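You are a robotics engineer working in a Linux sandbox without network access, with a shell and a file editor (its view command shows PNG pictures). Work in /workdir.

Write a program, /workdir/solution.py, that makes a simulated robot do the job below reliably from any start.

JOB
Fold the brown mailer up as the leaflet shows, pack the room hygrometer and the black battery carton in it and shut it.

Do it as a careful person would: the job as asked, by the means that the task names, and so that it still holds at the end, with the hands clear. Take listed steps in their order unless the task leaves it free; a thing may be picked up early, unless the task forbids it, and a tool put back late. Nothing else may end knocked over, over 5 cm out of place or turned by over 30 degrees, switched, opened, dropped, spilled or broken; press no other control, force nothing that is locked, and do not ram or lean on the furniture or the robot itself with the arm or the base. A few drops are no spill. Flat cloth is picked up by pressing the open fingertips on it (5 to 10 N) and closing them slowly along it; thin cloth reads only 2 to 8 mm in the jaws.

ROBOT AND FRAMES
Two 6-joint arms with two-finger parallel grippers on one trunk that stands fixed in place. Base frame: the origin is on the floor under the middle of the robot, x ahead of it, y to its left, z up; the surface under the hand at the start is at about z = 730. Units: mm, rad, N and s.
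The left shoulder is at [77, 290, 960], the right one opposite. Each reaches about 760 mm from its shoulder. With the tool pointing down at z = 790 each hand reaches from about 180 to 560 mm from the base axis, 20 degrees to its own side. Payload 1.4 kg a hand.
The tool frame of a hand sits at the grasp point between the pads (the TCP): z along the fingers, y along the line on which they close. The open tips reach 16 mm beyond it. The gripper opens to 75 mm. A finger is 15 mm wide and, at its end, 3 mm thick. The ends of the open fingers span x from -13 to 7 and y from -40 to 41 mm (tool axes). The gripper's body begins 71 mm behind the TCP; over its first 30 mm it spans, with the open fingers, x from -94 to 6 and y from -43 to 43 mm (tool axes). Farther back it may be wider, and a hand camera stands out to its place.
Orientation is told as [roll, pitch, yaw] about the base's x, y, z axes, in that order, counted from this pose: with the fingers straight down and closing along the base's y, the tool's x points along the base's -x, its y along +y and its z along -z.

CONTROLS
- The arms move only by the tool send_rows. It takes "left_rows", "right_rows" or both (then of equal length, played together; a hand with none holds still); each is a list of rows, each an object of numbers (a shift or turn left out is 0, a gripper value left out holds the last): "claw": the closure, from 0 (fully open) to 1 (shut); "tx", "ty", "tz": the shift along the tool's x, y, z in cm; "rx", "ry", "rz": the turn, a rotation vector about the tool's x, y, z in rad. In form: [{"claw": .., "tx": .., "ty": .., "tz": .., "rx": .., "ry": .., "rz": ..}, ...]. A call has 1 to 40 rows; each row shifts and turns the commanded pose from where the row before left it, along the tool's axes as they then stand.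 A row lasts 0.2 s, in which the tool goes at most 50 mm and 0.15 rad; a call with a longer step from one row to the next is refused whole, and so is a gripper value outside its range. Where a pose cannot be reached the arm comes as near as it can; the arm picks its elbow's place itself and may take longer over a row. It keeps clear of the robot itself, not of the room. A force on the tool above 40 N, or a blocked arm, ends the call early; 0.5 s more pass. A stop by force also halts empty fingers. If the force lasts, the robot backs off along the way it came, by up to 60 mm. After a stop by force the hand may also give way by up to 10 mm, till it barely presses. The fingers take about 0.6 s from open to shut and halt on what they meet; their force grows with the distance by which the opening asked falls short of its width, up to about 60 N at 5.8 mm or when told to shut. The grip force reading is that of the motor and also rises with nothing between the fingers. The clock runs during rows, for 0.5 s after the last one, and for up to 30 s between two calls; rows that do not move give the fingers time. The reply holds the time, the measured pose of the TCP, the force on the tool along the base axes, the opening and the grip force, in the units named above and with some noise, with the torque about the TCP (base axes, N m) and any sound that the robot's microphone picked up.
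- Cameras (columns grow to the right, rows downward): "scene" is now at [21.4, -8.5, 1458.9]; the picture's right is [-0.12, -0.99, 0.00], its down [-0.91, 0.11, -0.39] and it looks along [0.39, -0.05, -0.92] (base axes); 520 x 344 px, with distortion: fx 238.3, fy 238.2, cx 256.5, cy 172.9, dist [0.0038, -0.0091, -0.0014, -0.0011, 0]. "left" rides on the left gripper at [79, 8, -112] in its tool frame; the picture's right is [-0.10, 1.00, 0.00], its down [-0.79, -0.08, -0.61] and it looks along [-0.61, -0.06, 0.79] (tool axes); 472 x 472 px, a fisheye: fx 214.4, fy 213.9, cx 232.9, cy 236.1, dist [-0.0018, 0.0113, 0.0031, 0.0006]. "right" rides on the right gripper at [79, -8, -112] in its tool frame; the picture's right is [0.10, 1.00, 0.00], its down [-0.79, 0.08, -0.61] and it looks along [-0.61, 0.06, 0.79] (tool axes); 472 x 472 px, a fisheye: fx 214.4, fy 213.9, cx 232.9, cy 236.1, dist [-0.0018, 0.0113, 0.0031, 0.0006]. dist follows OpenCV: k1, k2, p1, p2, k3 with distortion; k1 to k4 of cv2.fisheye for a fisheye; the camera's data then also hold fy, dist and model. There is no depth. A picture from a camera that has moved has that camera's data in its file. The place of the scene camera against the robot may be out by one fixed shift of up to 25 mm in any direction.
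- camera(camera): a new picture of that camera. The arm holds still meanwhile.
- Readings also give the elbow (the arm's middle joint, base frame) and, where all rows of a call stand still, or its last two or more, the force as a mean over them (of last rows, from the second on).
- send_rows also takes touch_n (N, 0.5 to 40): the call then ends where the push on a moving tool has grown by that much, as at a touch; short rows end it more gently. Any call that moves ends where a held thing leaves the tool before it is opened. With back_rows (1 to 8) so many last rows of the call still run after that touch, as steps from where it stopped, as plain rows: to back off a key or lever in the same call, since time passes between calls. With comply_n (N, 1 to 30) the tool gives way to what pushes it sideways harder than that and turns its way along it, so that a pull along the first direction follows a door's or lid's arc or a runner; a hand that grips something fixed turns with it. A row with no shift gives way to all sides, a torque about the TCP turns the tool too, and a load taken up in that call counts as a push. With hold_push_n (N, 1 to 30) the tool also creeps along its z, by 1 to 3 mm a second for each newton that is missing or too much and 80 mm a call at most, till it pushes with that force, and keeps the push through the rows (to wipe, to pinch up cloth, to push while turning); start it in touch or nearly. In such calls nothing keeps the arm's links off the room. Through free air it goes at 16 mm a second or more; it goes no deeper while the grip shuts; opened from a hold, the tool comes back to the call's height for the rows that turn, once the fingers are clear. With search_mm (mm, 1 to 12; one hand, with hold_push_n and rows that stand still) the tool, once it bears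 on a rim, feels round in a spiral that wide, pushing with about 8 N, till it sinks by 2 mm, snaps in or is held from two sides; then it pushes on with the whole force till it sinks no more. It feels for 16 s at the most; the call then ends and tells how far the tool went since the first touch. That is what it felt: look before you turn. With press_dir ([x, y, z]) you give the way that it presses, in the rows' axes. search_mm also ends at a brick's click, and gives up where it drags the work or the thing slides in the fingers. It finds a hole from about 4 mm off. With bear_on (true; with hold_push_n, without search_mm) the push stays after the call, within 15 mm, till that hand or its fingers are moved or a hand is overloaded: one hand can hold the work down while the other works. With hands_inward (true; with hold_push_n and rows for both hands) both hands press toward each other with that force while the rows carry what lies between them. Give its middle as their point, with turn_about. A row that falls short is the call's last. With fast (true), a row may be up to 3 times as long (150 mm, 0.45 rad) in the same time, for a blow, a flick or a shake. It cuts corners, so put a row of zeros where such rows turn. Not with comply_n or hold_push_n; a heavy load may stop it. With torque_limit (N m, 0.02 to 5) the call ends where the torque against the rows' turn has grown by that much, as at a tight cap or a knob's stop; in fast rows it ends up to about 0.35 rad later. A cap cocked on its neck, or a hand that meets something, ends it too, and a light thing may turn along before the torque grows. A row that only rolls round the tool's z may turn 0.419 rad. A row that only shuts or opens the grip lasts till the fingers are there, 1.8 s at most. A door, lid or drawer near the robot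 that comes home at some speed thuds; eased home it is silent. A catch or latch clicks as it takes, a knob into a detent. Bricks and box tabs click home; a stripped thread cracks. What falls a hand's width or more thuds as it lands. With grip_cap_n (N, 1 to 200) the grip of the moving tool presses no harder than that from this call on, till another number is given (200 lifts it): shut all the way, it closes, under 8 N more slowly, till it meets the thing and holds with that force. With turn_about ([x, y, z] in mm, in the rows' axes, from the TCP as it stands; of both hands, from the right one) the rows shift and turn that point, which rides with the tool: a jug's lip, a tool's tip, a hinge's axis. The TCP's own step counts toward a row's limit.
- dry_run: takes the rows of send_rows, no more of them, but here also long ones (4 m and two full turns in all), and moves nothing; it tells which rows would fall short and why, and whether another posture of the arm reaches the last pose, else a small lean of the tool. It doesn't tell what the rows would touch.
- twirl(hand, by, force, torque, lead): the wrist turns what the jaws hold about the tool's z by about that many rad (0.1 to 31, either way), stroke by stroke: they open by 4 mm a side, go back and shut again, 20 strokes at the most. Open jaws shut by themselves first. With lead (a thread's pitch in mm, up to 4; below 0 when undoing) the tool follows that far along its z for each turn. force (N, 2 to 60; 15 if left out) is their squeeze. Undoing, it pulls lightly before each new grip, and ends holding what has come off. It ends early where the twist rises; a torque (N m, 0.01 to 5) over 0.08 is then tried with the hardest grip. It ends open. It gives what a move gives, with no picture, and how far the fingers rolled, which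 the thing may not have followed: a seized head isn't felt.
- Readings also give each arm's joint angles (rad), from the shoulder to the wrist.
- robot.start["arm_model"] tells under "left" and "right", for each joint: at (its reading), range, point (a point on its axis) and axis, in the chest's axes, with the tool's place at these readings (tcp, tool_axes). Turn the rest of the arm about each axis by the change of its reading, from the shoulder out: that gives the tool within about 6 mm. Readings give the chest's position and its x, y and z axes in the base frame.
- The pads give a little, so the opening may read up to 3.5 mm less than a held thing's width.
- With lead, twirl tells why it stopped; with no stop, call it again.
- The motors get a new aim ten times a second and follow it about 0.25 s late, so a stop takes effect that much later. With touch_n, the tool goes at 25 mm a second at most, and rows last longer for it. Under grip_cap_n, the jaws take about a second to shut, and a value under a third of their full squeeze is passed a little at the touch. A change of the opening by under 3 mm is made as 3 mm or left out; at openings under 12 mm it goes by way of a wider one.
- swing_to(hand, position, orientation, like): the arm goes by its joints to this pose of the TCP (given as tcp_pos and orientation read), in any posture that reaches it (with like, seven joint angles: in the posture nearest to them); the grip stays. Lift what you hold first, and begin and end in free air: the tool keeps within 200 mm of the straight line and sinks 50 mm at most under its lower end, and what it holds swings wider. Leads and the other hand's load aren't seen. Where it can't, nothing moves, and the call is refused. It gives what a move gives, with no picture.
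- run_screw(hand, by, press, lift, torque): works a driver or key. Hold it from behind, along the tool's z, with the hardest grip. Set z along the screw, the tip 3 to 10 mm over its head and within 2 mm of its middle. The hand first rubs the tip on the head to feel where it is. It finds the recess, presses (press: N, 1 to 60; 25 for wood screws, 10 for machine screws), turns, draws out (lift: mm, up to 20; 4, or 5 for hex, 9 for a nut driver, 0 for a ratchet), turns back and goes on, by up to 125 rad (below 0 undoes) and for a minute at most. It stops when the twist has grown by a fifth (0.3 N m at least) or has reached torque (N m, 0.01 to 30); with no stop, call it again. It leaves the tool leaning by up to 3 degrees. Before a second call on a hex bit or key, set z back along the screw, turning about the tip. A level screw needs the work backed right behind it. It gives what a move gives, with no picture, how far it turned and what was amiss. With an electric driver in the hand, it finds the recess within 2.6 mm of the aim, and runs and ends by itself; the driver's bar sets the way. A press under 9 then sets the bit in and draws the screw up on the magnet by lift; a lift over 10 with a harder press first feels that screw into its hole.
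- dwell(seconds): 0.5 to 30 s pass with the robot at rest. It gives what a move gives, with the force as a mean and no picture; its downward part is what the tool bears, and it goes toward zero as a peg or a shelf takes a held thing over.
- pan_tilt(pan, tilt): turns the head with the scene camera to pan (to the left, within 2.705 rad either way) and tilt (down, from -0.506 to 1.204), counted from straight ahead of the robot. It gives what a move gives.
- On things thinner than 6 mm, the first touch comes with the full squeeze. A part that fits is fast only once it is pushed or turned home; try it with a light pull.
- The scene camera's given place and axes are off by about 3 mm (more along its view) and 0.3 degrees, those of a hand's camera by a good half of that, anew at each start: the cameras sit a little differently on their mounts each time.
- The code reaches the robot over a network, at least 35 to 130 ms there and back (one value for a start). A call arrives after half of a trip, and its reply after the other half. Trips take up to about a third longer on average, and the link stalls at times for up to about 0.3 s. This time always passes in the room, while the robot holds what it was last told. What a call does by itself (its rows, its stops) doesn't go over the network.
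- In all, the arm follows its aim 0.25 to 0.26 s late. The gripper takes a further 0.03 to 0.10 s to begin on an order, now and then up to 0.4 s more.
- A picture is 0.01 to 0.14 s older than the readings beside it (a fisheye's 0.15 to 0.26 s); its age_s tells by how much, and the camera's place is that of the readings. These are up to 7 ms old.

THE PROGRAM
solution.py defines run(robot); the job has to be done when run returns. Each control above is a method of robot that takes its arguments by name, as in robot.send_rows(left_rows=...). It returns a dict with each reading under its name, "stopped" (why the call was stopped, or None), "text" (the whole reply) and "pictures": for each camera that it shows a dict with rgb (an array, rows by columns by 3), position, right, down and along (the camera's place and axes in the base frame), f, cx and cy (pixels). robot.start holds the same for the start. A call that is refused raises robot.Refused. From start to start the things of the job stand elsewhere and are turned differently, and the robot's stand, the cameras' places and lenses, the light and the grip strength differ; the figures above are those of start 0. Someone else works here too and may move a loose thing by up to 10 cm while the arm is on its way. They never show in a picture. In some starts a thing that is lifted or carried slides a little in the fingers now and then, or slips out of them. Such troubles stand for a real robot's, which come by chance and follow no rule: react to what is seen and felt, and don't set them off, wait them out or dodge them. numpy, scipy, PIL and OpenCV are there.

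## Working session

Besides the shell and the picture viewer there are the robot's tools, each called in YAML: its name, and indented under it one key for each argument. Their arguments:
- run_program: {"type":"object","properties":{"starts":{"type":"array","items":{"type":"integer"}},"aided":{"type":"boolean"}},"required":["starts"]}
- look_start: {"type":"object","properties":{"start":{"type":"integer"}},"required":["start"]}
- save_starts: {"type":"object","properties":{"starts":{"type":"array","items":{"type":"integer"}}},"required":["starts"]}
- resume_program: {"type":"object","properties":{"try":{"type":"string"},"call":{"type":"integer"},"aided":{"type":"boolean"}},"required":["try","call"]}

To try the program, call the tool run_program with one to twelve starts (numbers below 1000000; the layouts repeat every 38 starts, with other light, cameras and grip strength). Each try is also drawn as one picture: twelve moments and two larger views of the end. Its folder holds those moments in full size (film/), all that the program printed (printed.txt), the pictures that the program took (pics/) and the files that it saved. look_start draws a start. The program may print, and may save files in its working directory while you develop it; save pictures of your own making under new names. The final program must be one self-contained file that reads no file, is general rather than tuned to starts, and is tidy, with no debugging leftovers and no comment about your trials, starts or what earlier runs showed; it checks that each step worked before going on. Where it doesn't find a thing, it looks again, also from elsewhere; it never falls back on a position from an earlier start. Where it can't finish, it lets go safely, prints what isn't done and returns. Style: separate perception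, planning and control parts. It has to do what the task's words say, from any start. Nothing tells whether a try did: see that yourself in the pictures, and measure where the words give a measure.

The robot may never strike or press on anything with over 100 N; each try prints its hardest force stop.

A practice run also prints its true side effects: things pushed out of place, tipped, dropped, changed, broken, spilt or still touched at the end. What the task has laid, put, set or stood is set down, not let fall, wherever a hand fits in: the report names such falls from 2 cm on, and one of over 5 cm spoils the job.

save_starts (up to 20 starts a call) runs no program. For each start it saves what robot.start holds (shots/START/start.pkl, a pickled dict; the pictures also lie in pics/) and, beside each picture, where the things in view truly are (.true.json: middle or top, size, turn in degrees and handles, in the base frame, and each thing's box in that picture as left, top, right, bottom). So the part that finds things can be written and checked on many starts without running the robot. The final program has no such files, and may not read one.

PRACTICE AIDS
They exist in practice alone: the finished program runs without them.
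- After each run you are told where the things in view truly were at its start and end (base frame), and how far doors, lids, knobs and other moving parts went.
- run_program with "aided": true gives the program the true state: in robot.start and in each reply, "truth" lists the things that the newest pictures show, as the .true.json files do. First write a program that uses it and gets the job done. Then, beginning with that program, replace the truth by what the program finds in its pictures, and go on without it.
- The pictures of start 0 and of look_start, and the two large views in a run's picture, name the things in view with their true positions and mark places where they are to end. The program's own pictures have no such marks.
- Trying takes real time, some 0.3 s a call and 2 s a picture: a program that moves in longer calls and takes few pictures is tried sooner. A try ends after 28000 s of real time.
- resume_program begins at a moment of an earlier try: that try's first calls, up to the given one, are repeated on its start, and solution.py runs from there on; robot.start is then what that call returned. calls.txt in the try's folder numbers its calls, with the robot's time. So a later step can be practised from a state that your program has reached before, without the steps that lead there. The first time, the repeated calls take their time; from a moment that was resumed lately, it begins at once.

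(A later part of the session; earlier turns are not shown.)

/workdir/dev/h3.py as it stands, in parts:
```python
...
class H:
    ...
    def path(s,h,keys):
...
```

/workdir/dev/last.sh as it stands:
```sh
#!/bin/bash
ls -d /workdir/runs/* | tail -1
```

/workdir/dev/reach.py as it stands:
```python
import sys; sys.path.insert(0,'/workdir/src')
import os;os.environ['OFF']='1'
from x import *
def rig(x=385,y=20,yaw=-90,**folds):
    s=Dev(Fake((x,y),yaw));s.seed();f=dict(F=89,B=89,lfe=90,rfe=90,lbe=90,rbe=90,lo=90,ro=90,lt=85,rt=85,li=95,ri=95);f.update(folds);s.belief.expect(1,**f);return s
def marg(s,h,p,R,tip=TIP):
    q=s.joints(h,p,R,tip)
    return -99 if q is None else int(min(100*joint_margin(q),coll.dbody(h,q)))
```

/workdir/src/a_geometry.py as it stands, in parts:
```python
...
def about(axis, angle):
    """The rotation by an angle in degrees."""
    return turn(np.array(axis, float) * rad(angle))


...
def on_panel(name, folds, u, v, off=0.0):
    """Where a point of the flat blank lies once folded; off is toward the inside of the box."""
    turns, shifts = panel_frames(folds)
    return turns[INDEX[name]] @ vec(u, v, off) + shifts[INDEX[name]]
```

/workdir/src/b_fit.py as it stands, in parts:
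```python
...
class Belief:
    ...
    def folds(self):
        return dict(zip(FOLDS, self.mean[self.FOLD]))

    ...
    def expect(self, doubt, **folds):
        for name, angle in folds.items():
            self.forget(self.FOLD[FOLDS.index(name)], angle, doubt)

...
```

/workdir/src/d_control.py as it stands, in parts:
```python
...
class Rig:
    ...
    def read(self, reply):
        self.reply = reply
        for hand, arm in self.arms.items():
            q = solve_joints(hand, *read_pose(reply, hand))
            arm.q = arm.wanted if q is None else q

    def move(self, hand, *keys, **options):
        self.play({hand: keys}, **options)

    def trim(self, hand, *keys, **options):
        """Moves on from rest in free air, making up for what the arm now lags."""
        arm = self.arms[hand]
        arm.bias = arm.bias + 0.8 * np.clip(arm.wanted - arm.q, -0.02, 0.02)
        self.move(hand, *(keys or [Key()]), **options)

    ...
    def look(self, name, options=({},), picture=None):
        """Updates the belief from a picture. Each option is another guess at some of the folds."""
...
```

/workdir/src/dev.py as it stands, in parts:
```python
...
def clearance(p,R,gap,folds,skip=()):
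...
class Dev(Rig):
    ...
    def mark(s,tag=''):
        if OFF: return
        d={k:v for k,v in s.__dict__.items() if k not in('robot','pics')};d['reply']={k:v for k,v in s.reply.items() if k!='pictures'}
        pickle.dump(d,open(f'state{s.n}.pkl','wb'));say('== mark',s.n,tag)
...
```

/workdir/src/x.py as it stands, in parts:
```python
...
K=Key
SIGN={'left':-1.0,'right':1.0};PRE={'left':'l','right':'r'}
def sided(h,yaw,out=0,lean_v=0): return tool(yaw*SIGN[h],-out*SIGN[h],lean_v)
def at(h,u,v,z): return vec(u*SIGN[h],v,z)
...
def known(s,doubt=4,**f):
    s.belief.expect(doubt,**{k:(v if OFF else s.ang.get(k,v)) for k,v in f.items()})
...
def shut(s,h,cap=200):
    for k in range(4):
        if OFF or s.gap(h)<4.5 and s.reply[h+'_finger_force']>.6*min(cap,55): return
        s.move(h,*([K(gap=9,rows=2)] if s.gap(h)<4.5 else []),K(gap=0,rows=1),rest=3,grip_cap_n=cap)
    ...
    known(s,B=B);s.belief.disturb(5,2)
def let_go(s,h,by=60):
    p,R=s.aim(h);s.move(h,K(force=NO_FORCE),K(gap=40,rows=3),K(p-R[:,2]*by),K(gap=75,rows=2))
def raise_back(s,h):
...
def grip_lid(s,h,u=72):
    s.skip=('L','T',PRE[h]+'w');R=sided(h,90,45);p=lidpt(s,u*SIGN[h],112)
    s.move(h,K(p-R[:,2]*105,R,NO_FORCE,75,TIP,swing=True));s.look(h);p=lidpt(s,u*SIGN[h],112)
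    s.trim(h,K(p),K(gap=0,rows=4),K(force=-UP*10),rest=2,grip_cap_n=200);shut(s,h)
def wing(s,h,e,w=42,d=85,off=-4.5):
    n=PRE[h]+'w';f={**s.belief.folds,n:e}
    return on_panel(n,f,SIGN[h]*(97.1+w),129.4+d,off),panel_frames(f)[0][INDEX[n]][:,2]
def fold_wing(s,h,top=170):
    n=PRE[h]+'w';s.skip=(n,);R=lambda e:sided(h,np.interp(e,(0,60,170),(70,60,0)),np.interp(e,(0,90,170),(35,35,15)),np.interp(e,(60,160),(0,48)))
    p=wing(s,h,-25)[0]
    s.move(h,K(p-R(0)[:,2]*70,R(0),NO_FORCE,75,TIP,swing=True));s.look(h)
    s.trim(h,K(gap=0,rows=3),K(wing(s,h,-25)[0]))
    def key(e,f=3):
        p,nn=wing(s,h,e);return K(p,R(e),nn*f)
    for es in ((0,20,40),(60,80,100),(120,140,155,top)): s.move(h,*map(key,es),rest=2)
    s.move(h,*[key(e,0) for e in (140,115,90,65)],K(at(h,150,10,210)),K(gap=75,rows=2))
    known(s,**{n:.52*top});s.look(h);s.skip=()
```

resume_program:
  try: "062_start24"
  call: 150
  aided: true

```text
start 24: the program ran to its end; ended at 363 s after 32 calls; force stops 0; side effects: pk box lid is still touched; pk box flap is still touched; picture: runs/064_start24/film.png
truly, at the start (base frame, mm): brown mailer middle [359.0, 28.0, 731.0], turned -87.0 degrees; room hygrometer middle [452.0, 359.0, 740.0], turned 58.0 degrees; brown mailer inside top [363.0, 28.0, 733.0], turned -87.0 degrees; black battery carton middle [382.0, -278.0, 738.0], turned 76.0 degrees; brown mailer left wall top middle [348.0, 202.0, 731.0], turned to 0.0 degrees (shut 90.0, open 0.0); brown mailer left outer wall middle [351.0, 167.0, 731.0], turned to 0.0 degrees (shut 90.0, open 0.0); brown mailer left inner wall middle [346.0, 236.0, 731.0], turned to 0.0 degrees (shut 90.0, open 0.0); brown mailer left front ear middle [254.0, 156.0, 731.0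], turned to -0.0 degrees (shut 90.0, open 0.0); brown mailer left back ear middle [447.0, 168.0, 731.0], turned to 0.0 degrees (shut 90.0, open 0.0); brown mailer right front ear middle [270.0, -113.0, 731.0], turned to -0.0 degrees (shut 90.0, open 0.0); brown mailer right wall top middle [369.0, -147.0, 731.0], turned to 0.0 degrees (shut 90.0, open 0.0); brown mailer right outer wall middle [367.0, -112.0, 731.0], turned to 0.0 degrees (shut 90.0, open 0.0); brown mailer right inner wall middle [371.0, -181.0, 731.0], turned to 0.0 degrees (shut 90.0, open 0.0); brown mailer right back ear middle [463.0, -101.0, 731.0], turned to 0.0 degrees (shut 90.0, open 0.0); brown mailer front wall middle [261.0, 22.0, 731.0], turned to 0.0 degrees (shut 90.0, open 0.0); brown mailer back wall middle [457.0, 34.0, 731.0], turned to -0.0 degrees (shut 90.0, open 0.0)
truly, at the end (base frame, mm): brown mailer middle [393.0, 19.0, 734.0], turned -91.0 degrees; room hygrometer middle [452.0, 359.0, 740.0], turned 58.0 degrees; brown mailer inside top [397.0, 19.0, 735.0], turned -91.0 degrees; black battery carton middle [382.0, -278.0, 738.0], turned 76.0 degrees; brown mailer left lid wing middle [464.0, 138.0, 861.0], turned to 1.2 degrees (shut 90.0, open 0.0); brown mailer tuck flap middle [461.0, 18.0, 952.0], turned to 0.0 degrees (shut 90.0, open 0.0); brown mailer lid middle [462.0, 18.0, 859.0], turned to 2.6 degrees (shut 90.0, open 0.0); brown mailer right lid wing middle [436.0, -81.0, 861.0], turned to 84.4 degrees (shut 90.0, open 0.0); brown mailer left wall top middle [398.0, 124.0, 797.0], turned to 82.6 degrees (shut 90.0, open 0.0); brown mailer left inner wall middle [396.0, 121.0, 767.0], turned to 96.7 degrees (shut 90.0, open 0.0); brown mailer right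 wall top middle [392.0, -86.0, 797.0], turned to 82.4 degrees (shut 90.0, open 0.0); brown mailer left outer wall middle [397.0, 128.0, 765.0], turned to 89.6 degrees (shut 90.0, open 0.0); brown mailer back wall middle [460.0, 18.0, 763.0], turned to 89.6 degrees (shut 90.0, open 0.0); brown mailer right outer wall middle [391.0, -89.0, 765.0], turned to 89.6 degrees (shut 90.0, open 0.0); brown mailer right inner wall middle [391.0, -82.0, 767.0], turned to 96.9 degrees (shut 90.0, open 0.0); brown mailer front wall middle [327.0, 21.0, 767.0], turned to 89.4 degrees (shut 90.0, open 0.0)
truly, parts that move: brown mailer left wall top turns from 90 (shut) to 0 (open) degrees: 0 at the start, 0 to 97.7 on the way, 82.6 at the end; brown mailer left outer wall turns from 90 (shut) to 0 (open) degrees: 0 at the start, 0 to 89.9 on the way, 89.6 at the end; brown mailer left inner wall turns from 90 (shut) to 0 (open) degrees: 0 at the start, 0 to 108.7 on the way, 96.7 at the end; brown mailer left front ear turns from 90 (shut) to 0 (open) degrees: -0 at the start, -0 to 89.6 on the way, 89.6 at the end; brown mailer left back ear turns from 90 (shut) to 0 (open) degrees: 0 at the start, 0 to 89.6 on the way, 89.6 at the end; brown mailer right front ear turns from 90 (shut) to 0 (open) degrees: -0 at the start, -0 to 89.8 on the way, 89.6 at the end; brown mailer right wall top turns from 90 (shut) to 0 (open) degrees: 0 at the start, 0 to 82.6 on the way, 82.4 at the end; brown mailer right outer wall turns from 90 (shut) to 0 (open) degrees: 0 at the start, 0 to 90.3 on the way, 89.6 at the end
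```

```bash
cd /workdir; cat $(sh dev/last.sh)/log.txt | cut -c1-170
```

```text
151 seat:159 l -94,-7,21 e6,1,3 F-1,-2,1 g28 box3,-1,2,y-0 li=60 lt=98 rt=82  
152 seat:163 l -101,-7,23 e3,1,5 F3,3,0 g9/58 box3,-1,1,y-0 B=88 li=109 lo=90 lt=72  
153 seat:165 l -100,-7,25 e1,0,3 F-2,-2,-2 g9/10 box3,-2,3,y-0,t1 li=108 rt=83  
154 seat:167 l -103,-8,21 e-2,-2,-2 F-2,1,10 g9/10 box3,-2,1,y-0 li=101 lt=79  
155 seat:167 l -104,-12,7 e-3,-5,-15 F1,2,6 g9/5 box3,-2,1,y-0 F=88 li=99 lt=81  ['heard: click, click']
156 leave_wal:175 l -101,-8,111 e4,0,1 F0,0,-1 g75 box4,-2,1,y-0 B=89 F=89  
157 LOOK l q0.71 c2 n41 tip -104,-6,112 box3,-2,1,y0  rt~82(83) ri~98(98) lbe~86(90) lo~89(90) lt~82(81) li~98(99)
158 leave_wal:175 r 104,-2,115 e-1,6,5 F-1,0,-1 g75 box3,-2,1,y0 L=0 ri=97 rt=82  
159 LOOK r q0.69 c5 n49 tip 102,-1,115 box2,-1,1,y0 
160 run:9 r 201,-21,142 e0,0,2 F-1,1,0 g75 box2,-1,1,y0   
161 press_wal:172 l -105,-14,94 e-1,-1,-1 F-1,-3,-0 g75 box4,3,1,y-2 L=-1  
162 LOOK l q0.67 c2 n44 tip -107,-16,94 box3,2,1,y-2 
163 press_wal:173 l -108,-16,65 e-3,-4,-1 F-1,-1,23 g50 box3,3,2,y-3 L=-2 li=97 lt=83  
164 run:9 l -129,-19,131 e1,1,1 F0,0,-1 g75 box3,3,1,y-3   
165 run:9 l -199,-20,140 e0,-1,-0 F1,2,0 g75 box3,3,1,y-3   
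166 press_wal:172 r 106,-13,94 e1,-1,-1 F3,-2,0 g75 box1,6,1,y-1 L=-1  
167 LOOK r q0.71 c2 n35 tip 106,-14,96 box1,6,1,y-1 
168 press_wal:173 r 108,-20,61 e3,-8,-5 F0,-1,18 g50 box1,6,2,y-1   
169 run:9 r 130,-20,133 e0,0,3 F0,-2,-2 g75 box1,6,1,y-1   
170 run:10 r 200,-21,141 e0,-1,1 F-1,2,1 g75 box1,6,1,y-1   
171 LOOK r q0.70 c7 n55 tip 199,-23,138 box1,6,1,y-1 
== mark 171 walls
172 grip_lid:187 l -147,74,250 e-1,2,-0 F1,-5,-2 g75 box1,6,1,y-1  CLEAR 212,235,6 
173 LOOK l q0.88 c2 n48 tip -147,72,251 box1,5,1,y-1 
174 grip_lid:188 l -73,70,171 e-1,-2,-6 F-1,1,13 g2/58 box2,5,2,y0 L=0  
== mark 174 lid
175 fold_wing:195 r 175,95,207 e0,0,1 F0,-5,-2 g75 box2,5,2,y0   
176 LOOK r q0.80 c2 n46 tip 174,94,207 box2,5,2,y0 
177 fold_wing:196 r 133,88,148 e0,-1,-1 F1,0,1 g0/39 box2,5,2,y0   
178 fold_wing:199 r 132,44,146 e0,0,-3 F4,6,0 g0/40 box-1,1,2,y-2 B=90 rw=28  
179 fold_wing:199 r 95,24,148 e1,-2,-1 F1,4,-0 g0/39 box-1,1,2,y-2 rw=99  
180 fold_wing:199 r 64,55,144 e7,-1,-5 F3,-4,1 g0/39 box1,4,4,y-1,t2 L=3 rw=162  
181 fold_wing:200 r 150,8,211 e0,-2,1 F-1,-1,-2 g75 box2,5,4,y0,t2 rw=84  
182 LOOK r q0.69 c7 n62 tip 149,5,213 box1,5,4,y0,t2  rw~81(84)
== mark 182 wing
```

```bash
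cd /workdir; python3 - <<'E'
t=open('src/x.py').read()
t=t.replace("""    for es in ((0,20,40),(60,80,100),(120,140,155,top)): s.move(h,*map(key,es),rest=2)
    s.move(h,*[key(e,0) for e in (140,115,90,65)],K(at(h,150,10,210))""","""    s.move(h,*[key(e,5) for e in (0,20,40,60,80,100,120,140,155,top)],key(top,7),rest=2)
    s.move(h,*[key(e,0) for e in (140,115,90,65)],K(at(h,150,10,210))""")
t+='''def tuckpt(L,T,u,rho,off=0): return on_panel('T',{**dict.fromkeys(FOLDS,0),'B':90,'L':L,'T':T},u,259+rho,off)
def crease_tuck(s,h,top=104):
    s.skip=('L','T');R=sided(h,90,45);u=62*SIGN[h];L=s.belief.folds['L']+s.belief.folds['B']-90
    key=lambda T,**k:K(tuckpt(L,T,u,18),about(X,L+T)@R,**k)
    s.trim(h,key(0,gap=20),K(gap=0,rows=2),K(force=-UP*8),rest=2,grip_cap_n=200);shut(s,h)
    for part in ((15,30,45,60),(75,90,top)): s.move(h,*map(key,part),rest=2)
    s.move(h,*map(key,(85,70,55)));let_go(s,h,70);known(s,T=53,L=0);s.look(h)
def wedge(h,L,T,lv,u=0,rho=38,extra=0):
    R=sided(h,90,0,lv);p=tuckpt(L,T,u,rho,-1.4);c=tuckpt(L,T,u,0,-1.4)
    across=about(X,lv)@Y;normal=about(X,L)@Y
    g=min(75,(tuckpt(L,0,u,0,-1.4)-p)@normal/(across@normal)+extra);sg=-np.sign(R[:,1]@Y)
    return p,R,g,vec(1,sg*g/2,16)
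def close_lid(s,h):
    s.skip=('L','T');L0=s.belief.folds['L']+s.belief.folds['B']-90;T0=s.belief.folds['T']
    def key(L,T,lv,extra,f=NO_FORCE,**k):
        p,R,g,tip=wedge(h,L,T,lv,extra=extra);return K(p,R,f,g,tip,**k)
    down=lambda L,f:about(X,L)@vec(0,0,-f)
    k=key(L0,T0-25,10,40);s.move(h,K(k.p+UP*15,k.axes,NO_FORCE,75,k.tip,swing=True));s.look(h)
    s.trim(h,key(L0,T0,10,40))
    s.move(h,key(4,70,10,30,down(4,8)),key(8,90,10,20,down(8,10)),rest=2)
    s.move(h,key(12,112,10,0,down(12,10),rows=4),rest=2);s.mark('wedge')
    for L in (22,32,45,58,66,72): s.move(h,key(L,112,10+(L-12)*.6,0,down(L,np.interp(L,(12,45),(8,3)))),rest=2)
    s.mark('in');s.look('scene')
'''
open('src/x.py','w').write(t)
E
cat > solution.py <<'E'
import sys; sys.path.insert(0,'/workdir/src')
from x import *
@guard
def run(robot):
    s=Dev(robot,(64,174))
    fold_wing(s,'right')
    s.move('left',K(force=NO_FORCE));let_go(s,'left',80);s.move('left',K(at('left',210,40,230),swing=True))
    grip_lid(s,'right');fold_wing(s,'left');s.move('left',K(at('left',260,-30,200),swing=True));s.mark('wings')
    s.move('right',K(force=NO_FORCE),K(gap=20,rows=2));crease_tuck(s,'right');s.mark('tuck')
    close_lid(s,'right')
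E
OFF=1 python3 -c "import solution,dev;solution.run(None)"
```

```text
run:7 PANEL 0 fin T -72,72,176
let_go:114 PANEL 0 fin T -129,72,233
run:7 clear 282,209,4 -210,41,230
fold_wing:195 clear 291,173,3 -173,93,206
fold_wing:196 clear 300,129,3 -133,93,148
run:9 PANEL 0 fin T 72,72,176
EXC Trouble('the right hand cannot reach [ 62.  54. 195.]') ['run:9', 'crease_tuck:207', 'move:160', 'play:84', 'play:120', 'plan:108', 'reach:98']
```

```bash
cd /workdir; cat > /tmp/t.py <<'E'
import sys; sys.path.insert(0,'/workdir/dev')
from reach import *
h='right'
for x,y in ((350,20),(385,20),(420,20),(385,80),(385,-40)):
    s=rig(x,y)
    print('x',x,y)
    for yaw in (90,-90):
      for out in (35,45,55,65,75):
        print(yaw,out,[marg(s,h,tuckpt(0,T,62,18),about(X,T)@sided(h,yaw,out)) for T in (0,30,50,70,90,105,120)])
E
python3 /tmp/t.py; grep -n "JOINT_RANGE\|LIMITS" src/a_geometry.py | head; sed -n '/^def joint_margin/,/^def /p' src/a_geometry.py
```

```text
x 350 20
90 35 [57, 97, 62, 36, -25, -72, -98]
90 45 [73, 87, 54, 30, -29, -73, -96]
90 55 [66, 78, 49, 29, -30, -69, -91]
90 65 [49, 65, 48, 31, -26, -60, -81]
90 75 [32, 45, 49, 24, -20, -46, -65]
-90 35 [10, 12, 20, 31, -27, -71, -97]
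-90 45 [11, 15, 23, 35, -21, -59, -86]
-90 55 [10, 16, 24, 36, -13, -46, -71]
-90 65 [3, 13, 23, 35, -4, -31, -55]
-90 75 [-16, 3, 17, 33, 4, -15, -34]
x 385 20
90 35 [48, 99, 72, 46, -16, -61, -86]
90 45 [64, 96, 65, 41, -19, -60, -84]
90 55 [64, 84, 62, 41, -19, -55, -78]
90 65 [47, 62, 61, 38, -15, -47, -68]
90 75 [31, 42, 48, 32, -9, -34, -53]
-90 35 [13, 15, 22, 34, -16, -57, -84]
-90 45 [15, 18, 25, 36, -10, -46, -73]
-90 55 [13, 19, 26, 37, -3, -34, -59]
-90 65 [6, 15, 25, 36, 5, -20, -43]
-90 75 [-11, 5, 19, 33, 14, -5, -24]
x 420 20
90 35 [35, 95, 83, 57, -8, -50, -75]
90 45 [53, 92, 78, 54, -9, -48, -72]
90 55 [63, 81, 75, 50, -8, -43, -66]
90 65 [46, 60, 68, 45, -4, -35, -56]
90 75 [30, 40, 46, 40, 1, -23, -41]
-90 35 [16, 18, 25, 35, -5, -44, -71]
-90 45 [17, 21, 27, 37, 0, -34, -60]
-90 55 [16, 21, 28, 38, 7, -23, -48]
-90 65 [9, 18, 27, 37, 15, -10, -33]
-90 75 [-7, 8, 20, 34, 24, 4, -14]
x 385 80
90 35 [47, 109, 88, 64, -2, -44, -70]
90 45 [70, 106, 79, 56, -6, -43, -67]
90 55 [71, 96, 73, 47, -7, -40, -62]
90 65 [55, 75, 71, 40, -5, -33, -53]
90 75 [41, 56, 64, 32, -1, -22, -38]
-90 35 [-1, 3, 13, 29, -6, -44, -71]
-90 45 [-2, 5, 16, 31, -2, -35, -60]
-90 55 [-7, 4, 16, 32, 3, -24, -47]
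-90 65 [-19, 0, 14, 31, 10, -11, -31]
-90 75 [-42, -12, 7, 28, 19, 3, -11]
x 385 -40
90 35 [43, 87, 60, 31, -30, -78, -102]
90 45 [54, 82, 56, 30, -31, -76, -99]
90 55 [60, 71, 55, 32, -28, -69, -93]
90 65 [41, 49, 54, 38, -21, -59, -84]
90 75 [24, 28, 31, 33, -13, -46, -71]
-90 35 [31, 31, 34, 37, -23, -67, -95]
-90 45 [35, 35, 38, 43, -15, -55, -84]
-90 55 [38, 39, 41, 44, -6, -43, -72]
-90 65 [40, 41, 43, 43, 3, -30, -58]
-90 75 [22, 24, 24, 25, 12, -17, -44]
def joint_margin(q):
    return -1.0 if q is None else min((q - JOINT_LOW).min(), (JOINT_HIGH - q).min())


def read_pose(reply, hand):
```

```bash
cd /workdir; python3 - <<'E'
t=open('src/x.py').read()
a=t.index('def crease_tuck(');b=t.index('def wedge(')
t=t[:a]+'''def crease_tuck(s,h,top=78,back=-20):
    s.skip=('L','T');R=sided(h,90,45);u=62*SIGN[h];L0=s.belief.folds['L']+s.belief.folds['B']-90
    key=lambda a,L,**k:K(tuckpt(L,a-L,u,18),about(X,a)@R,**k)
    s.trim(h,key(L0,L0,gap=20),K(gap=0,rows=2),K(force=-UP*8),rest=2,grip_cap_n=200);shut(s,h)
    for part in (((15,0),(30,0),(45,0),(60,0)),((top,0),),((top,back/2),),((top,back),)): s.move(h,*[key(*a) for a in part],rest=2)
    s.move(h,key(65,back/2),key(52,0));let_go(s,h,70);known(s,T=50,L=0);s.look(h)
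'''+t[b:]
t=t.replace("def let_go(s,h,by=60):\n    p,R=s.aim(h);s.move(h,K(force=NO_FORCE),K(gap=40,rows=3)","def let_go(s,h,by=60,gap=40):\n    p,R=s.aim(h);s.move(h,K(force=NO_FORCE),K(gap=gap,rows=3)")
t=t.replace("R=lambda e:sided(h,np.interp(e,(0,60,170),(70,60,0)),np.interp(e,(0,90,170),(35,35,15))","R=lambda e:sided(h,np.interp(e,(0,60,170),(70,60,0)),np.interp(e,(0,90,170),(45,40,15))")
open('src/x.py','w').write(t)
E
cat > solution.py <<'E'
import sys; sys.path.insert(0,'/workdir/src')
from x import *
@guard
def run(robot):
    s=Dev(robot,(64,174))
    fold_wing(s,'right');s.skip=('L','T','lw')
    let_go(s,'left',80);s.move('left',K(at('left',210,20,200),swing=True))
    grip_lid(s,'right');fold_wing(s,'left');s.move('left',K(at('left',260,-30,200),swing=True));s.mark('wings');s.skip=('L','T')
    s.move('right',K(force=NO_FORCE),K(gap=20,rows=2));crease_tuck(s,'right');s.mark('tuck')
    close_lid(s,'right')
E
OFF=1 python3 -c "import solution,dev;solution.run(None)"
```

```text
fold_wing:195 clear 269,194,5 -183,93,198
fold_wing:196 clear 295,143,5 -133,93,148
crease_tu:207 PANEL 1 fin rw 62,93,190
crease_tu:208 PANEL 4 fin rw 62,52,205
EXC Trouble('the right hand cannot reach [  0.  54. 244.]') ['run:10', 'close_lid:219', 'move:160', 'play:84', 'play:120', 'plan:108', 'reach:98']
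```

```bash
cd /workdir; python3 - <<'E'
t=open('src/x.py').read()
t=t.replace("def wedge(h,L,T,lv,u=0,rho=38,extra=0):\n    R=sided(h,90,0,lv);","def wedge(h,L,T,lv,u=0,rho=38,extra=0,out=30):\n    R=about(X,lv)@sided(h,90,out);")
open('src/x.py','w').write(t)
E
cat > /tmp/t.py <<'E'
import sys; sys.path.insert(0,'/workdir/dev')
from reach import *
h='right'
for x,y in ((360,20),(390,20),(420,20)):
    s=rig(x,y)
    print('x',x,y)
    for out in (0,15,30,45):
      for lv0 in (10,20):
        o=[]
        for L,T,lv,up in ((0,25,lv0,15),(0,50,lv0,0),(12,112,lv0,0),(45,112,30,0),(70,112,45,0)):
            p,R,g,tip=wedge(h,L,T,lv,out=out);o.append(marg(s,h,p+UP*up,R,tip))
        print(out,lv0,o)
E
python3 /tmp/t.py; OFF=1 python3 -c "import solution,dev;solution.run(None)"
```

```text
x 360 20
0 10 [-99, -99, 26, 84, 41]
0 20 [9, 23, 48, 84, 41]
15 10 [23, 36, 61, 98, 44]
15 20 [50, 60, 82, 98, 44]
30 10 [58, 68, 92, 82, 38]
30 20 [81, 90, 111, 82, 38]
45 10 [88, 99, 102, 61, 35]
45 20 [109, 110, 99, 61, 35]
x 390 20
0 10 [-99, -99, 17, 85, 53]
0 20 [-99, 13, 44, 85, 53]
15 10 [5, 27, 55, 115, 55]
15 20 [44, 56, 78, 115, 55]
30 10 [50, 62, 86, 89, 54]
30 20 [76, 86, 108, 89, 54]
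45 10 [82, 92, 99, 70, 46]
45 20 [104, 107, 109, 70, 46]
x 420 20
0 10 [-99, -99, -99, 84, 74]
0 20 [-99, -99, 37, 84, 74]
15 10 [-99, -99, 48, 119, 73]
15 20 [34, 49, 74, 119, 73]
30 10 [39, 53, 80, 98, 69]
30 20 [70, 80, 103, 98, 69]
45 10 [74, 85, 97, 80, 54]
45 20 [98, 104, 106, 80, 54]
fold_wing:195 clear 269,194,5 -183,93,198
fold_wing:196 clear 295,143,5 -133,93,148
crease_tu:207 PANEL 1 fin rw 62,93,190
crease_tu:208 PANEL 4 fin rw 62,52,205
```

resume_program:
  try: "064_start24"
  call: 174
  aided: true

```text
start 24: the program ran to its end; ended at 429 s after 39 calls; force stops 0; side effects: pk box flap is still touched; picture: runs/065_start24/film.png
truly, at the start (base frame, mm): brown mailer middle [359.0, 28.0, 731.0], turned -87.0 degrees; room hygrometer middle [452.0, 359.0, 740.0], turned 58.0 degrees; brown mailer inside top [363.0, 28.0, 733.0], turned -87.0 degrees; black battery carton middle [382.0, -278.0, 738.0], turned 76.0 degrees; brown mailer left wall top middle [348.0, 202.0, 731.0], turned to 0.0 degrees (shut 90.0, open 0.0); brown mailer left outer wall middle [351.0, 167.0, 731.0], turned to 0.0 degrees (shut 90.0, open 0.0); brown mailer left inner wall middle [346.0, 236.0, 731.0], turned to 0.0 degrees (shut 90.0, open 0.0); brown mailer left front ear middle [254.0, 156.0, 731.0], turned to -0.0 degrees (shut 90.0, open 0.0); brown mailer left back ear middle [447.0, 168.0, 731.0], turned to 0.0 degrees (shut 90.0, open 0.0); brown mailer right front ear middle [270.0, -113.0, 731.0], turned to -0.0 degrees (shut 90.0, open 0.0); brown mailer right wall top middle [369.0, -147.0, 731.0], turned to 0.0 degrees (shut 90.0, open 0.0); brown mailer right outer wall middle [367.0, -112.0, 731.0], turned to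 0.0 degrees (shut 90.0, open 0.0); brown mailer right inner wall middle [371.0, -181.0, 731.0], turned to 0.0 degrees (shut 90.0, open 0.0); brown mailer right back ear middle [463.0, -101.0, 731.0], turned to 0.0 degrees (shut 90.0, open 0.0); brown mailer front wall middle [261.0, 22.0, 731.0], turned to 0.0 degrees (shut 90.0, open 0.0); brown mailer back wall middle [457.0, 34.0, 731.0], turned to -0.0 degrees (shut 90.0, open 0.0)
truly, at the end (base frame, mm): brown mailer middle [456.0, 18.0, 731.0], turned -84.0 degrees; room hygrometer middle [452.0, 359.0, 740.0], turned 58.0 degrees; brown mailer inside top [460.0, 18.0, 733.0], turned -84.0 degrees; black battery carton middle [382.0, -278.0, 738.0], turned 76.0 degrees; brown mailer tuck flap middle [377.0, 10.0, 829.0], turned to 53.1 degrees (shut 90.0, open 0.0); brown mailer front wall middle [389.0, 11.0, 763.0], turned to 89.5 degrees (shut 90.0, open 0.0); brown mailer lid middle [461.0, 18.0, 819.0], turned to 66.4 degrees (shut 90.0, open 0.0); brown mailer right front ear middle [429.0, -90.0, 762.0], turned to 89.6 degrees (shut 90.0, open 0.0); brown mailer right lid wing middle [460.0, -78.0, 798.0], turned to 91.9 degrees (shut 90.0, open 0.0); brown mailer left lid wing middle [441.0, 113.0, 798.0], turned to 92.2 degrees (shut 90.0, open 0.0); brown mailer right wall top middle [466.0, -87.0, 795.0], turned to 82.4 degrees (shut 90.0, open 0.0); brown mailer left wall top middle [446.0, 123.0, 795.0], turned to 82.7 degrees (shut 90.0, open 0.0); brown mailer right inner wall middle [466.0, -83.0, 764.0], turned to 96.9 degrees (shut 90.0, open 0.0); brown mailer right outer wall middle [466.0, -90.0, 763.0], turned to 89.6 degrees (shut 90.0, open 0.0); brown mailer left inner wall middle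 [446.0, 119.0, 764.0], turned to 96.6 degrees (shut 90.0, open 0.0); brown mailer left outer wall middle [445.0, 126.0, 763.0], turned to 89.6 degrees (shut 90.0, open 0.0)
truly, parts that move: brown mailer left wall top turns from 90 (shut) to 0 (open) degrees: 0 at the start, 0 to 97.7 on the way, 82.7 at the end; brown mailer left outer wall turns from 90 (shut) to 0 (open) degrees: 0 at the start, 0 to 89.9 on the way, 89.6 at the end; brown mailer left inner wall turns from 90 (shut) to 0 (open) degrees: 0 at the start, 0 to 108.7 on the way, 96.6 at the end; brown mailer left front ear turns from 90 (shut) to 0 (open) degrees: -0 at the start, -0 to 89.6 on the way, 89.6 at the end; brown mailer left back ear turns from 90 (shut) to 0 (open) degrees: 0 at the start, 0 to 0 on the way, 0 at the end; brown mailer right front ear turns from 90 (shut) to 0 (open) degrees: -0 at the start, -0 to 89.8 on the way, 89.6 at the end; brown mailer right wall top turns from 90 (shut) to 0 (open) degrees: 0 at the start, 0 to 82.6 on the way, 82.4 at the end; brown mailer right outer wall turns from 90 (shut) to 0 (open) degrees: 0 at the start, 0 to 90.3 on the way, 89.6 at the end
```

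```bash
cd /workdir; cat $(sh dev/last.sh)/log.txt | cut -c1-170
```

```text
175 fold_wing:195 r 184,95,198 e1,0,-1 F-1,-5,-2 g75 box2,5,2,y0   
176 LOOK r q0.82 c0 n41 tip 184,95,197 box1,5,2,y0 
177 fold_wing:196 r 132,87,149 e-1,-2,-0 F0,0,2 g0/43 box1,5,2,y0   
178 fold_wing:199 r 60,69,160 e3,13,10 F3,-5,0 g0/43 box2,7,7,y1,t5 B=90 L=6 rw=172  
179 fold_wing:200 r 148,9,212 e-2,-1,2 F0,0,-1 g75 box2,6,6,y0,t4 F=87 L=5 rw=92  
180 LOOK r q0.68 c11 n52 tip 147,5,213 box2,6,6,y0,t4  F~90(87) L~-0(5) rw~88(92)
181 let_go:114 l -129,70,227 e0,-2,-6 F0,-3,-1 g75 box2,6,1,y0 F=89 L=1  
182 run:7 l -210,23,198 e0,2,-2 F-1,5,0 g75 box2,6,1,y0   
183 grip_lid:187 r 148,61,248 e0,0,-1 F-1,-4,-1 g75 box2,6,1,y0   
184 LOOK r q0.73 c5 n36 tip 147,59,250 box2,6,1,y0  L~4(1)
185 grip_lid:188 r 74,64,171 e2,-2,-5 F1,-2,13 g2/58 box1,8,2,y0 L=2  
186 fold_wing:195 l -183,88,197 e0,0,-2 F2,-6,-2 g75 box1,8,2,y0  CLEAR 268,196,7 
187 LOOK l q0.81 c2 n50 tip -183,86,197 box1,7,2,y0 
188 fold_wing:196 l -132,85,149 e1,-1,-1 F-1,1,2 g0/42 box1,7,2,y0   
189 fold_wing:199 l -57,67,165 e-1,15,16 r3,-2,1 F-2,-4,-2 g0/42 box-1,11,3,y-2,t1 lw=172  
190 fold_wing:200 l -149,9,210 e1,-1,1 F0,0,-2 g75 box-1,10,2,y-2 L=1 lw=92  
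191 LOOK l q0.74 c13 n49 tip -148,5,212 box-1,10,2,y-2  lw~91(92)
192 run:8 l -261,-28,198 e-1,-1,-1 F-2,4,0 g75 box-1,10,2,y-2   
== mark 192 wings
193 run:9 r 72,68,177 e0,2,1 F-1,2,-2 g20 box-1,9,1,y-2   
194 crease_tu:206 r 62,61,208 e0,-2,-4 F2,0,11 g2/58 box1,7,2,y0 L=2  
195 crease_tu:207 r 61,46,195 e-1,-5,-7 F1,-2,9 g2/58 box3,5,6,y1,t4 L=7 T=56  
196 crease_tu:207 r 61,41,188 e-1,-8,-9 r-2,1,1 F0,0,9 g2/58 box3,5,3,y1,t1 L=6 T=73  
197 crease_tu:207 r 61,67,188 e-1,-5,-8 F1,-3,7 g2/58 box1,6,11,y1,t8 T=80  
198 crease_tu:207 r 61,89,185 e-1,-4,-5 F0,-2,7 g2/58 box1,8,19,y1,t15 T=87  
199 crease_tu:208 r 60,47,200 e-2,-5,-5 F1,0,4 g2/58 box2,4,1,y1 L=2 T=51  
200 let_go:114 r 111,11,238 e-1,-2,2 F0,2,1 g75 box2,4,1,y1 T=44  
201 LOOK r q0.76 c6 n41 tip 110,10,239 box2,4,1,y1  L~0(2) T~50(44)
== mark 201 tuck
202 close_lid:219 r 2,54,243 e1,3,0 F3,-4,-2 g75 box3,12,1,y5 L=0 T=41  
203 LOOK r q0.66 c7 n32 tip 1,51,244 box3,11,1,y5  T~44(41)
204 close_lid:220 r 1,36,221 e1,0,0 F-1,4,2 g67 box3,11,1,y5 L=4 T=49  
205 close_lid:221 r 16,-13,164 e16,-24,-25 r-6,-5,-0 F-1,0,6 g59 box6,24,1,y6 B=91 L=38 T=66  
206 close_lid:222 r 24,-12,134 e24,-19,-37 r-6,-7,-0 F-1,2,2 g38 box11,50,1,y9 F=90 L=54 T=57  
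== mark 206 wedge
207 close_lid:223 r 20,-16,136 e20,-6,-23 r-3,-5,-1 F-2,2,2 g38 box8,54,1,y8 T=51  
208 close_lid:223 r 15,-26,130 e15,0,-15 r-1,-4,-1 F-2,1,2 g38 box6,56,1,y8 L=55  
209 close_lid:223 r 9,-38,116 e9,4,-5 r0,-2,-1 F-1,2,0 g37 box3,58,1,y7 L=58 T=53  
210 close_lid:223 r 8,-47,92 e8,5,-4 F1,0,2 g41 box3,61,1,y7 L=65 T=54  
211 close_lid:223 r 6,-48,79 e6,7,0 F1,0,3 g41 box2,64,1,y7 L=64 T=53  
212 close_lid:223 r 6,-48,69 e6,7,2 F0,0,4 g41 box1,66,1,y7 L=66  
== mark 212 in
213 LOOK s q0.33 c2 n47 box1,66,1,y7  L~-0(66) T~41(53)
```

View /workdir/runs/065_start24/film.png

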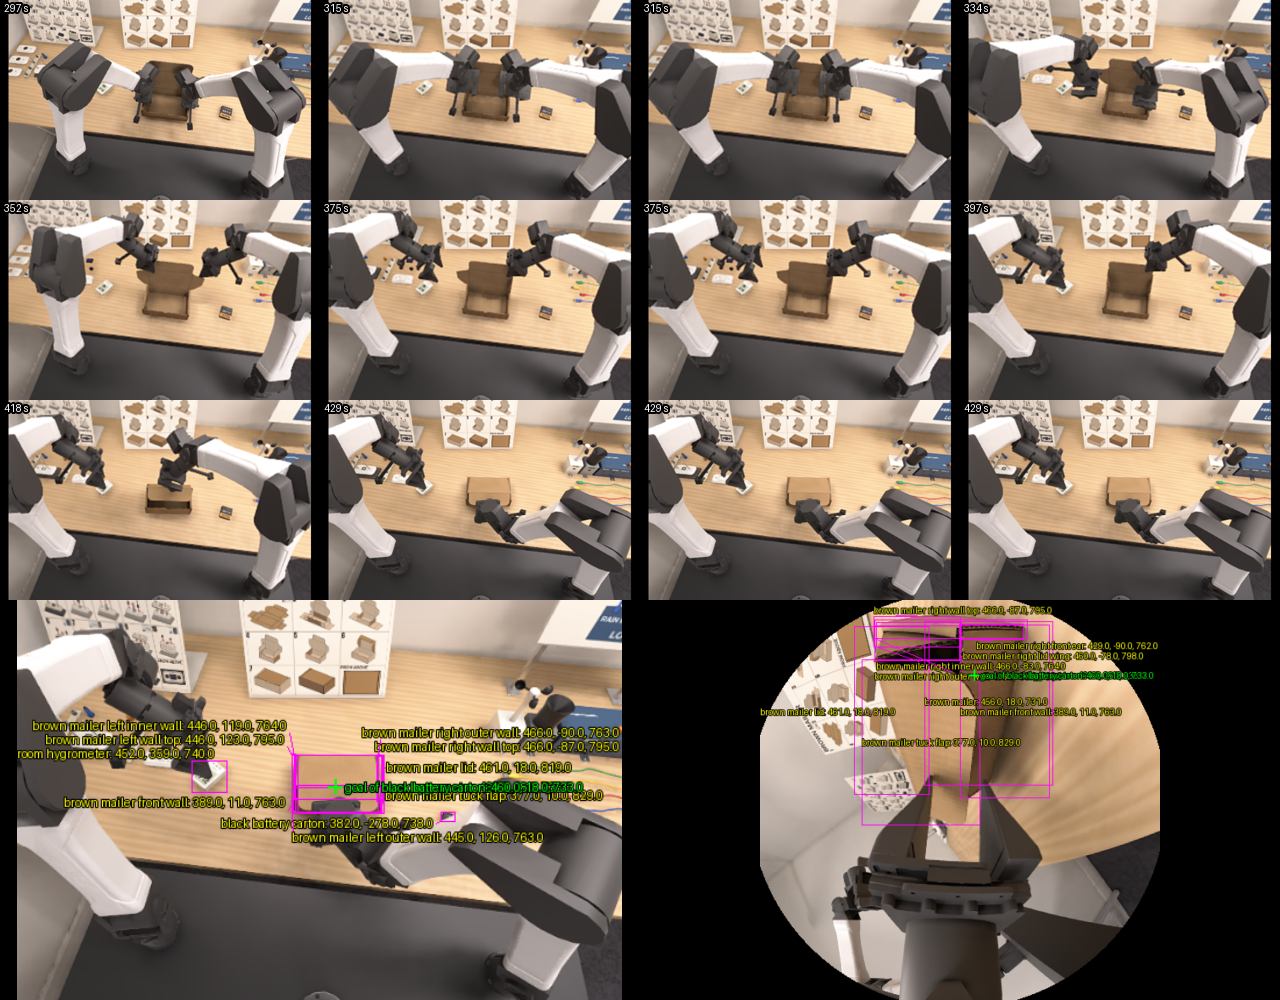

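```bash
cd /workdir; python3 - <<'E'
t=open('src/x.py').read()
a=t.index('def wedge(')
t=t[:a]+'''def follow(s,h,keys,gain=.8,**kw):
    arm=s.arms[h]
    for key in keys:
        arm.bias=np.clip(arm.bias+gain*(arm.wanted-arm.q),-.16,.16);s.move(h,key,**kw)
def wedge(h,L,T,lv,u=0,rho=44,extra=0,out=45):
    R=about(X,lv)@sided(h,90,out);p=tuckpt(L,T,u,rho,-1.4)
    across=about(X,lv)@Y;normal=about(X,L)@Y
    g=min(75,(tuckpt(L,0,u,0,-1.4)-p)@normal/(across@normal)+extra);sg=-np.sign(R[:,1]@Y)
    return p,R,g,vec(5,sg*g/2,16)
def close_lid(s,h):
    s.skip=('L','T');L0=s.belief.folds['L']+s.belief.folds['B']-90;T0=s.belief.folds['T']
    def key(L,T,lv,extra,f=NO_FORCE,**k):
        p,R,g,tip=wedge(h,L,T,lv,extra=extra);return K(p,R,f,g,tip,**k)
    k=key(L0,T0,0,50);s.move(h,K(k.p+vec(90*SIGN[h],-15,35),k.axes,NO_FORCE,75,k.tip,swing=True),K(k.p+UP*18));s.look(h)
    L0=s.belief.folds['L']+s.belief.folds['B']-90;T0=s.belief.folds['T']
    s.trim(h,key(L0,T0,0,50))
    follow(s,h,[key(np.interp(T,(60,118),(2,14)),T,np.interp(T,(50,110),(0,-14)),np.interp(T,(70,118),(30,6)),rows=2) for T in (55,65,75,85,95,105,112,118)])
    follow(s,h,[key(14,120,-14,0,rows=2)],rest=3);s.mark('wedge')
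    s.arms[h].bias*=.4
    follow(s,h,[key(L,120,L-29,0) for L in (22,32,42,52,60,67,74)],gain=0)
    s.mark('in')
'''
a=t.index("    for part in (((15,0)");b=t.index("    s.move(h,key(65,back/2)")
open('src/x.py','w').write(t)
E
cat > solution.py <<'E'
import sys; sys.path.insert(0,'/workdir/src')
from x import *
@guard
def run(robot):
    s=Dev(robot,(65,201));s.belief.expect(2,T=44,L=2)
    close_lid(s,'right')
E
OFF=1 python3 -c "import solution,dev;solution.run(None)"
```

```text
follow:212 PANEL 2 body T 0,1,173
follow:212 PANEL -1 body T 0,1,167
follow:212 PANEL 0 body T 0,2,162
follow:212 PANEL -1 body T 0,3,160
follow:212 PANEL -1 body T 0,-10,151
follow:212 PANEL 0 body T 0,-24,136
follow:212 PANEL 1 body T 0,-35,119
follow:212 PANEL 6 fin F 0,-49,57
```

resume_program:
  try: "065_start24"
  call: 201
  aided: true

```text
start 24: the program ran to its end; ended at 437 s after 19 calls; force stops 0; side effects: pk box lid is still touched; picture: runs/066_start24/film.png
truly, at the start (base frame, mm): brown mailer middle [359.0, 28.0, 731.0], turned -87.0 degrees; room hygrometer middle [452.0, 359.0, 740.0], turned 58.0 degrees; brown mailer inside top [363.0, 28.0, 733.0], turned -87.0 degrees; black battery carton middle [382.0, -278.0, 738.0], turned 76.0 degrees; brown mailer left wall top middle [348.0, 202.0, 731.0], turned to 0.0 degrees (shut 90.0, open 0.0); brown mailer left outer wall middle [351.0, 167.0, 731.0], turned to 0.0 degrees (shut 90.0, open 0.0); brown mailer left inner wall middle [346.0, 236.0, 731.0], turned to 0.0 degrees (shut 90.0, open 0.0); brown mailer left front ear middle [254.0, 156.0, 731.0], turned to -0.0 degrees (shut 90.0, open 0.0); brown mailer left back ear middle [447.0, 168.0, 731.0], turned to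 0.0 degrees (shut 90.0, open 0.0); brown mailer right front ear middle [270.0, -113.0, 731.0], turned to -0.0 degrees (shut 90.0, open 0.0); brown mailer right wall top middle [369.0, -147.0, 731.0], turned to 0.0 degrees (shut 90.0, open 0.0); brown mailer right outer wall middle [367.0, -112.0, 731.0], turned to 0.0 degrees (shut 90.0, open 0.0); brown mailer right inner wall middle [371.0, -181.0, 731.0], turned to 0.0 degrees (shut 90.0, open 0.0); brown mailer right back ear middle [463.0, -101.0, 731.0], turned to 0.0 degrees (shut 90.0, open 0.0); brown mailer front wall middle [261.0, 22.0, 731.0], turned to 0.0 degrees (shut 90.0, open 0.0); brown mailer back wall middle [457.0, 34.0, 731.0], turned to -0.0 degrees (shut 90.0, open 0.0)
truly, at the end (base frame, mm): brown mailer middle [279.0, 20.0, 731.0], turned -98.0 degrees; room hygrometer middle [452.0, 359.0, 740.0], turned 58.0 degrees; brown mailer inside top [283.0, 20.0, 733.0], turned -98.0 degrees; black battery carton middle [382.0, -278.0, 738.0], turned 76.0 degrees; brown mailer lid middle [293.0, 18.0, 835.0], turned to 50.5 degrees (shut 90.0, open 0.0); brown mailer back wall middle [344.0, 11.0, 763.0], turned to 91.2 degrees (shut 90.0, open 0.0); brown mailer left lid wing middle [291.0, 116.0, 817.0], turned to 92.2 degrees (shut 90.0, open 0.0); brown mailer right lid wing middle [263.0, -74.0, 817.0], turned to 91.9 degrees (shut 90.0, open 0.0); brown mailer left wall top middle [294.0, 125.0, 795.0], turned to 82.6 degrees (shut 90.0, open 0.0); brown mailer right back ear middle [299.0, -89.0, 761.0], turned to 89.6 degrees (shut 90.0, open 0.0); brown mailer right wall top middle [263.0, -84.0, 795.0], turned to 82.4 degrees (shut 90.0, open 0.0); brown mailer left outer wall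 middle [295.0, 128.0, 763.0], turned to 89.6 degrees (shut 90.0, open 0.0); brown mailer tuck flap middle [215.0, 30.0, 872.0], turned to 43.8 degrees (shut 90.0, open 0.0); brown mailer right inner wall middle [264.0, -80.0, 764.0], turned to 96.9 degrees (shut 90.0, open 0.0); brown mailer right outer wall middle [263.0, -87.0, 763.0], turned to 89.6 degrees (shut 90.0, open 0.0); brown mailer front wall middle [213.0, 30.0, 763.0], turned to 89.4 degrees (shut 90.0, open 0.0)
truly, parts that move: brown mailer left wall top turns from 90 (shut) to 0 (open) degrees: 0 at the start, 0 to 82.6 on the way, 82.6 at the end; brown mailer left outer wall turns from 90 (shut) to 0 (open) degrees: 0 at the start, 0 to 89.6 on the way, 89.6 at the end; brown mailer left inner wall turns from 90 (shut) to 0 (open) degrees: 0 at the start, 0 to 96.7 on the way, 96.7 at the end; brown mailer left front ear turns from 90 (shut) to 0 (open) degrees: -0 at the start, -0 to -0 on the way, -0 at the end; brown mailer left back ear turns from 90 (shut) to 0 (open) degrees: 0 at the start, 0 to 0 on the way, 0 at the end; brown mailer right front ear turns from 90 (shut) to 0 (open) degrees: -0 at the start, -0 to -0 on the way, -0 at the end; brown mailer right wall top turns from 90 (shut) to 0 (open) degrees: 0 at the start, 0 to 82.4 on the way, 82.4 at the end; brown mailer right outer wall turns from 90 (shut) to 0 (open) degrees: 0 at the start, 0 to 89.6 on the way, 89.6 at the end
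```

```bash
cd /workdir; cat $(sh dev/last.sh)/log.txt | cut -c1-170
```

```text
202 close_lid:222 r 0,32,242 e-1,0,0 F2,-5,-1 g75 box2,4,1,y1   
203 LOOK r q0.76 c1 n21 tip -1,31,242 box2,4,1,y1 
204 close_lid:224 r 1,31,222 e1,0,-3 F-1,0,1 g75 box2,4,1,y1 L=4 T=48  
205 follow:212 r 0,28,220 e0,2,1 F-1,4,2 g67 box2,1,1,y0   
206 follow:212 r -1,20,213 e-1,1,2 F0,1,1 g70 box2,-1,2,y0 B=91 L=7  
207 follow:212 r -2,15,208 e-2,4,6 F0,1,2 g73 box2,-1,2,y0 L=10  
208 follow:212 r -3,7,198 e-3,1,5 F0,1,4 g69 box2,-1,1,y0 L=16 T=49  
209 follow:212 r -2,4,186 e-2,1,3 F0,1,3 g66 box2,-1,1,y0 L=23  
210 follow:212 r 0,-6,178 e0,-7,5 r-2,1,0 F-1,0,4 g60 box2,-1,1,y0 L=30 T=47  
211 follow:212 r -1,-6,172 e-1,-7,5 F0,0,6 g57 box2,-2,1,y0 L=32 T=44  
212 follow:212 r 9,5,144 e9,3,-18 r0,-4,-1 F0,1,1 g54 box5,-64,1,y-1 L=12  
213 follow:212 r 3,4,153 e3,2,-8 F-2,4,-1 g45 box5,-64,1,y-1   
== mark 213 wedge
214 follow:212 r 2,-11,148 e2,-1,-3 F0,5,0 g45 box5,-64,1,y-1   
215 follow:212 r 2,-23,134 e2,1,-2 F-2,3,0 g45 box5,-73,1,y-3 L=17  
216 follow:212 r 3,-34,117 e3,1,-3 F-2,4,0 g45 box7,-95,1,y-8   
217 follow:212 r 1,-40,103 e1,3,2 F-1,4,-0 g45 box3,-109,2,y-8 L=24  
218 follow:212 r -1,-43,88 e-1,4,3 F1,2,4 g45 box3,-110,1,y-8 L=34  
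219 follow:212 r -3,-42,80 e-3,7,9 r1,1,-1 F0,1,4 g45 box3,-110,1,y-8 L=43  
220 follow:212 r -6,-36,76 e-6,13,19 r3,3,-1 F1,2,6 g45 box3,-110,1,y-7 L=50  
== mark 220 in
```

```bash
cd /workdir; cat > /tmp/t.py <<'E'
import sys; sys.path.insert(0,'/workdir/dev')
from reach import *
h='left'
for x,y in ((390,20),(420,20),(390,-30)):
    s=rig(x,y,lw=92,rw=92)
    print('x',x,y)
    for lv in (52,58,64,70):
      for (w,d) in ((38,46),(34,42)):
        p=vec(-96,66.5-w,64.3+d);R=sided(h,0,0,lv);tcp=p-R@TIP
        cl=min((clearance(tcp,R,2,{**s.belief.folds,'T':T},('lw',)) for T in range(0,125,10)))
        T12=about(X,10);hinge=vec(0,66.5,64.3)
        print(lv,w,d,marg(s,h,p,R),marg(s,h,p-R[:,2]*45,R),marg(s,h,hinge+T12@(p-hinge),T12@R),round(cl[0]),cl[1:])
E
python3 /tmp/t.py
```

```text
x 390 20
52 38 46 66 45 48 1 (np.str_('fin'), 'T')
52 34 42 66 47 49 0 (np.str_('fin'), 'T')
58 38 46 56 40 41 3 (np.str_('fin'), 'T')
58 34 42 57 44 42 -1 (np.str_('fin'), 'T')
64 38 46 48 40 35 9 (np.str_('fin'), 'T')
64 34 42 49 40 33 5 (np.str_('fin'), 'T')
70 38 46 41 31 4 15 (np.str_('fin'), 'T')
70 34 42 42 32 3 12 (np.str_('fin'), 'T')
x 420 20
52 38 46 75 69 57 1 (np.str_('fin'), 'T')
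52 34 42 76 69 58 0 (np.str_('fin'), 'T')
58 38 46 66 57 50 3 (np.str_('fin'), 'T')
58 34 42 67 58 51 -1 (np.str_('fin'), 'T')
64 38 46 57 47 37 9 (np.str_('fin'), 'T')
64 34 42 58 48 36 5 (np.str_('fin'), 'T')
70 38 46 50 39 9 15 (np.str_('fin'), 'T')
70 34 42 52 39 8 12 (np.str_('fin'), 'T')
x 390 -30
52 38 46 78 45 64 1 (np.str_('fin'), 'T')
52 34 42 82 47 65 0 (np.str_('fin'), 'T')
58 38 46 72 40 57 3 (np.str_('fin'), 'T')
58 34 42 73 44 58 -1 (np.str_('fin'), 'T')
64 38 46 64 40 51 9 (np.str_('fin'), 'T')
64 34 42 65 44 50 5 (np.str_('fin'), 'T')
70 38 46 57 42 21 15 (np.str_('fin'), 'T')
70 34 42 58 46 20 12 (np.str_('fin'), 'T')
```

```bash
cd /workdir; python3 - <<'E'
t=open('src/x.py').read()
a=t.index('def close_lid(')
t=t[:a]+'''def grip_wing(s,h,lv=64):
    n=PRE[h]+'w';s.skip=(n,);R=sided(h,0,0,lv);p=lambda:wing(s,h,s.belief.folds[n],36,48,0)[0]
    s.move(h,K(p()-R[:,2]*60,R,NO_FORCE,75,TIP,swing=True));s.look(h)
    s.trim(h,K(p(),gap=40),K(gap=0,rows=4),rest=2,grip_cap_n=200);shut(s,h);s.move(h,K(force=-UP*8))
def wedge_key(h,L,T,lv,extra,f=NO_FORCE,out=45,**k):
    p,R,g,tip=wedge(h,L,T,lv,extra=extra,out=out);return K(p,R,f,g,tip,**k)
def fold_tuck(s,h):
    s.skip=('L','T');L=s.belief.folds['L']+s.belief.folds['B']-90
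    k=wedge_key(h,L,-20,0,30);s.move(h,K(k.p+vec(110*SIGN[h],10,0),k.axes,NO_FORCE,k.gap,k.tip),k)
    follow(s,h,[wedge_key(h,L,T,np.interp(T,(50,110),(0,-16)),np.interp(T,(70,118),(30,6)),rows=2) for T in (0,15,30,45,60,72,84,95,105,112,118)])
    follow(s,h,[wedge_key(h,L,120,-16,0,rows=2)],rest=3)
def close_lid(s,h):
    s.skip=('L','T');s.arms[h].bias*=.4
    follow(s,h,[wedge_key(h,L,120,-16+L*.9,0,out=np.interp(L,(20,70),(45,25))) for L in (10,20,30,40,50,60,67,74)],gain=0)
    s.mark('in')
'''
open('src/x.py','w').write(t)
E
cat > solution.py <<'E'
import sys; sys.path.insert(0,'/workdir/src')
from x import *
@guard
def run(robot):
    s=Dev(robot,(65,192))
    grip_wing(s,'left');s.skip=('L','T');let_go(s,'right',80);s.move('right',K(gap=75));s.look('right');s.mark('wing held')
    fold_tuck(s,'right');s.mark('wedge')
    s.skip=('lw',);let_go(s,'left',70,30);s.move('left',K(at('left',230,-60,160),sided('left',20,20,40),swing=True))
    close_lid(s,'right')
E
OFF=1 python3 -c "import solution,dev;solution.run(None)" | grep -v 'follow.*body T'
```

```text
(no output)
```

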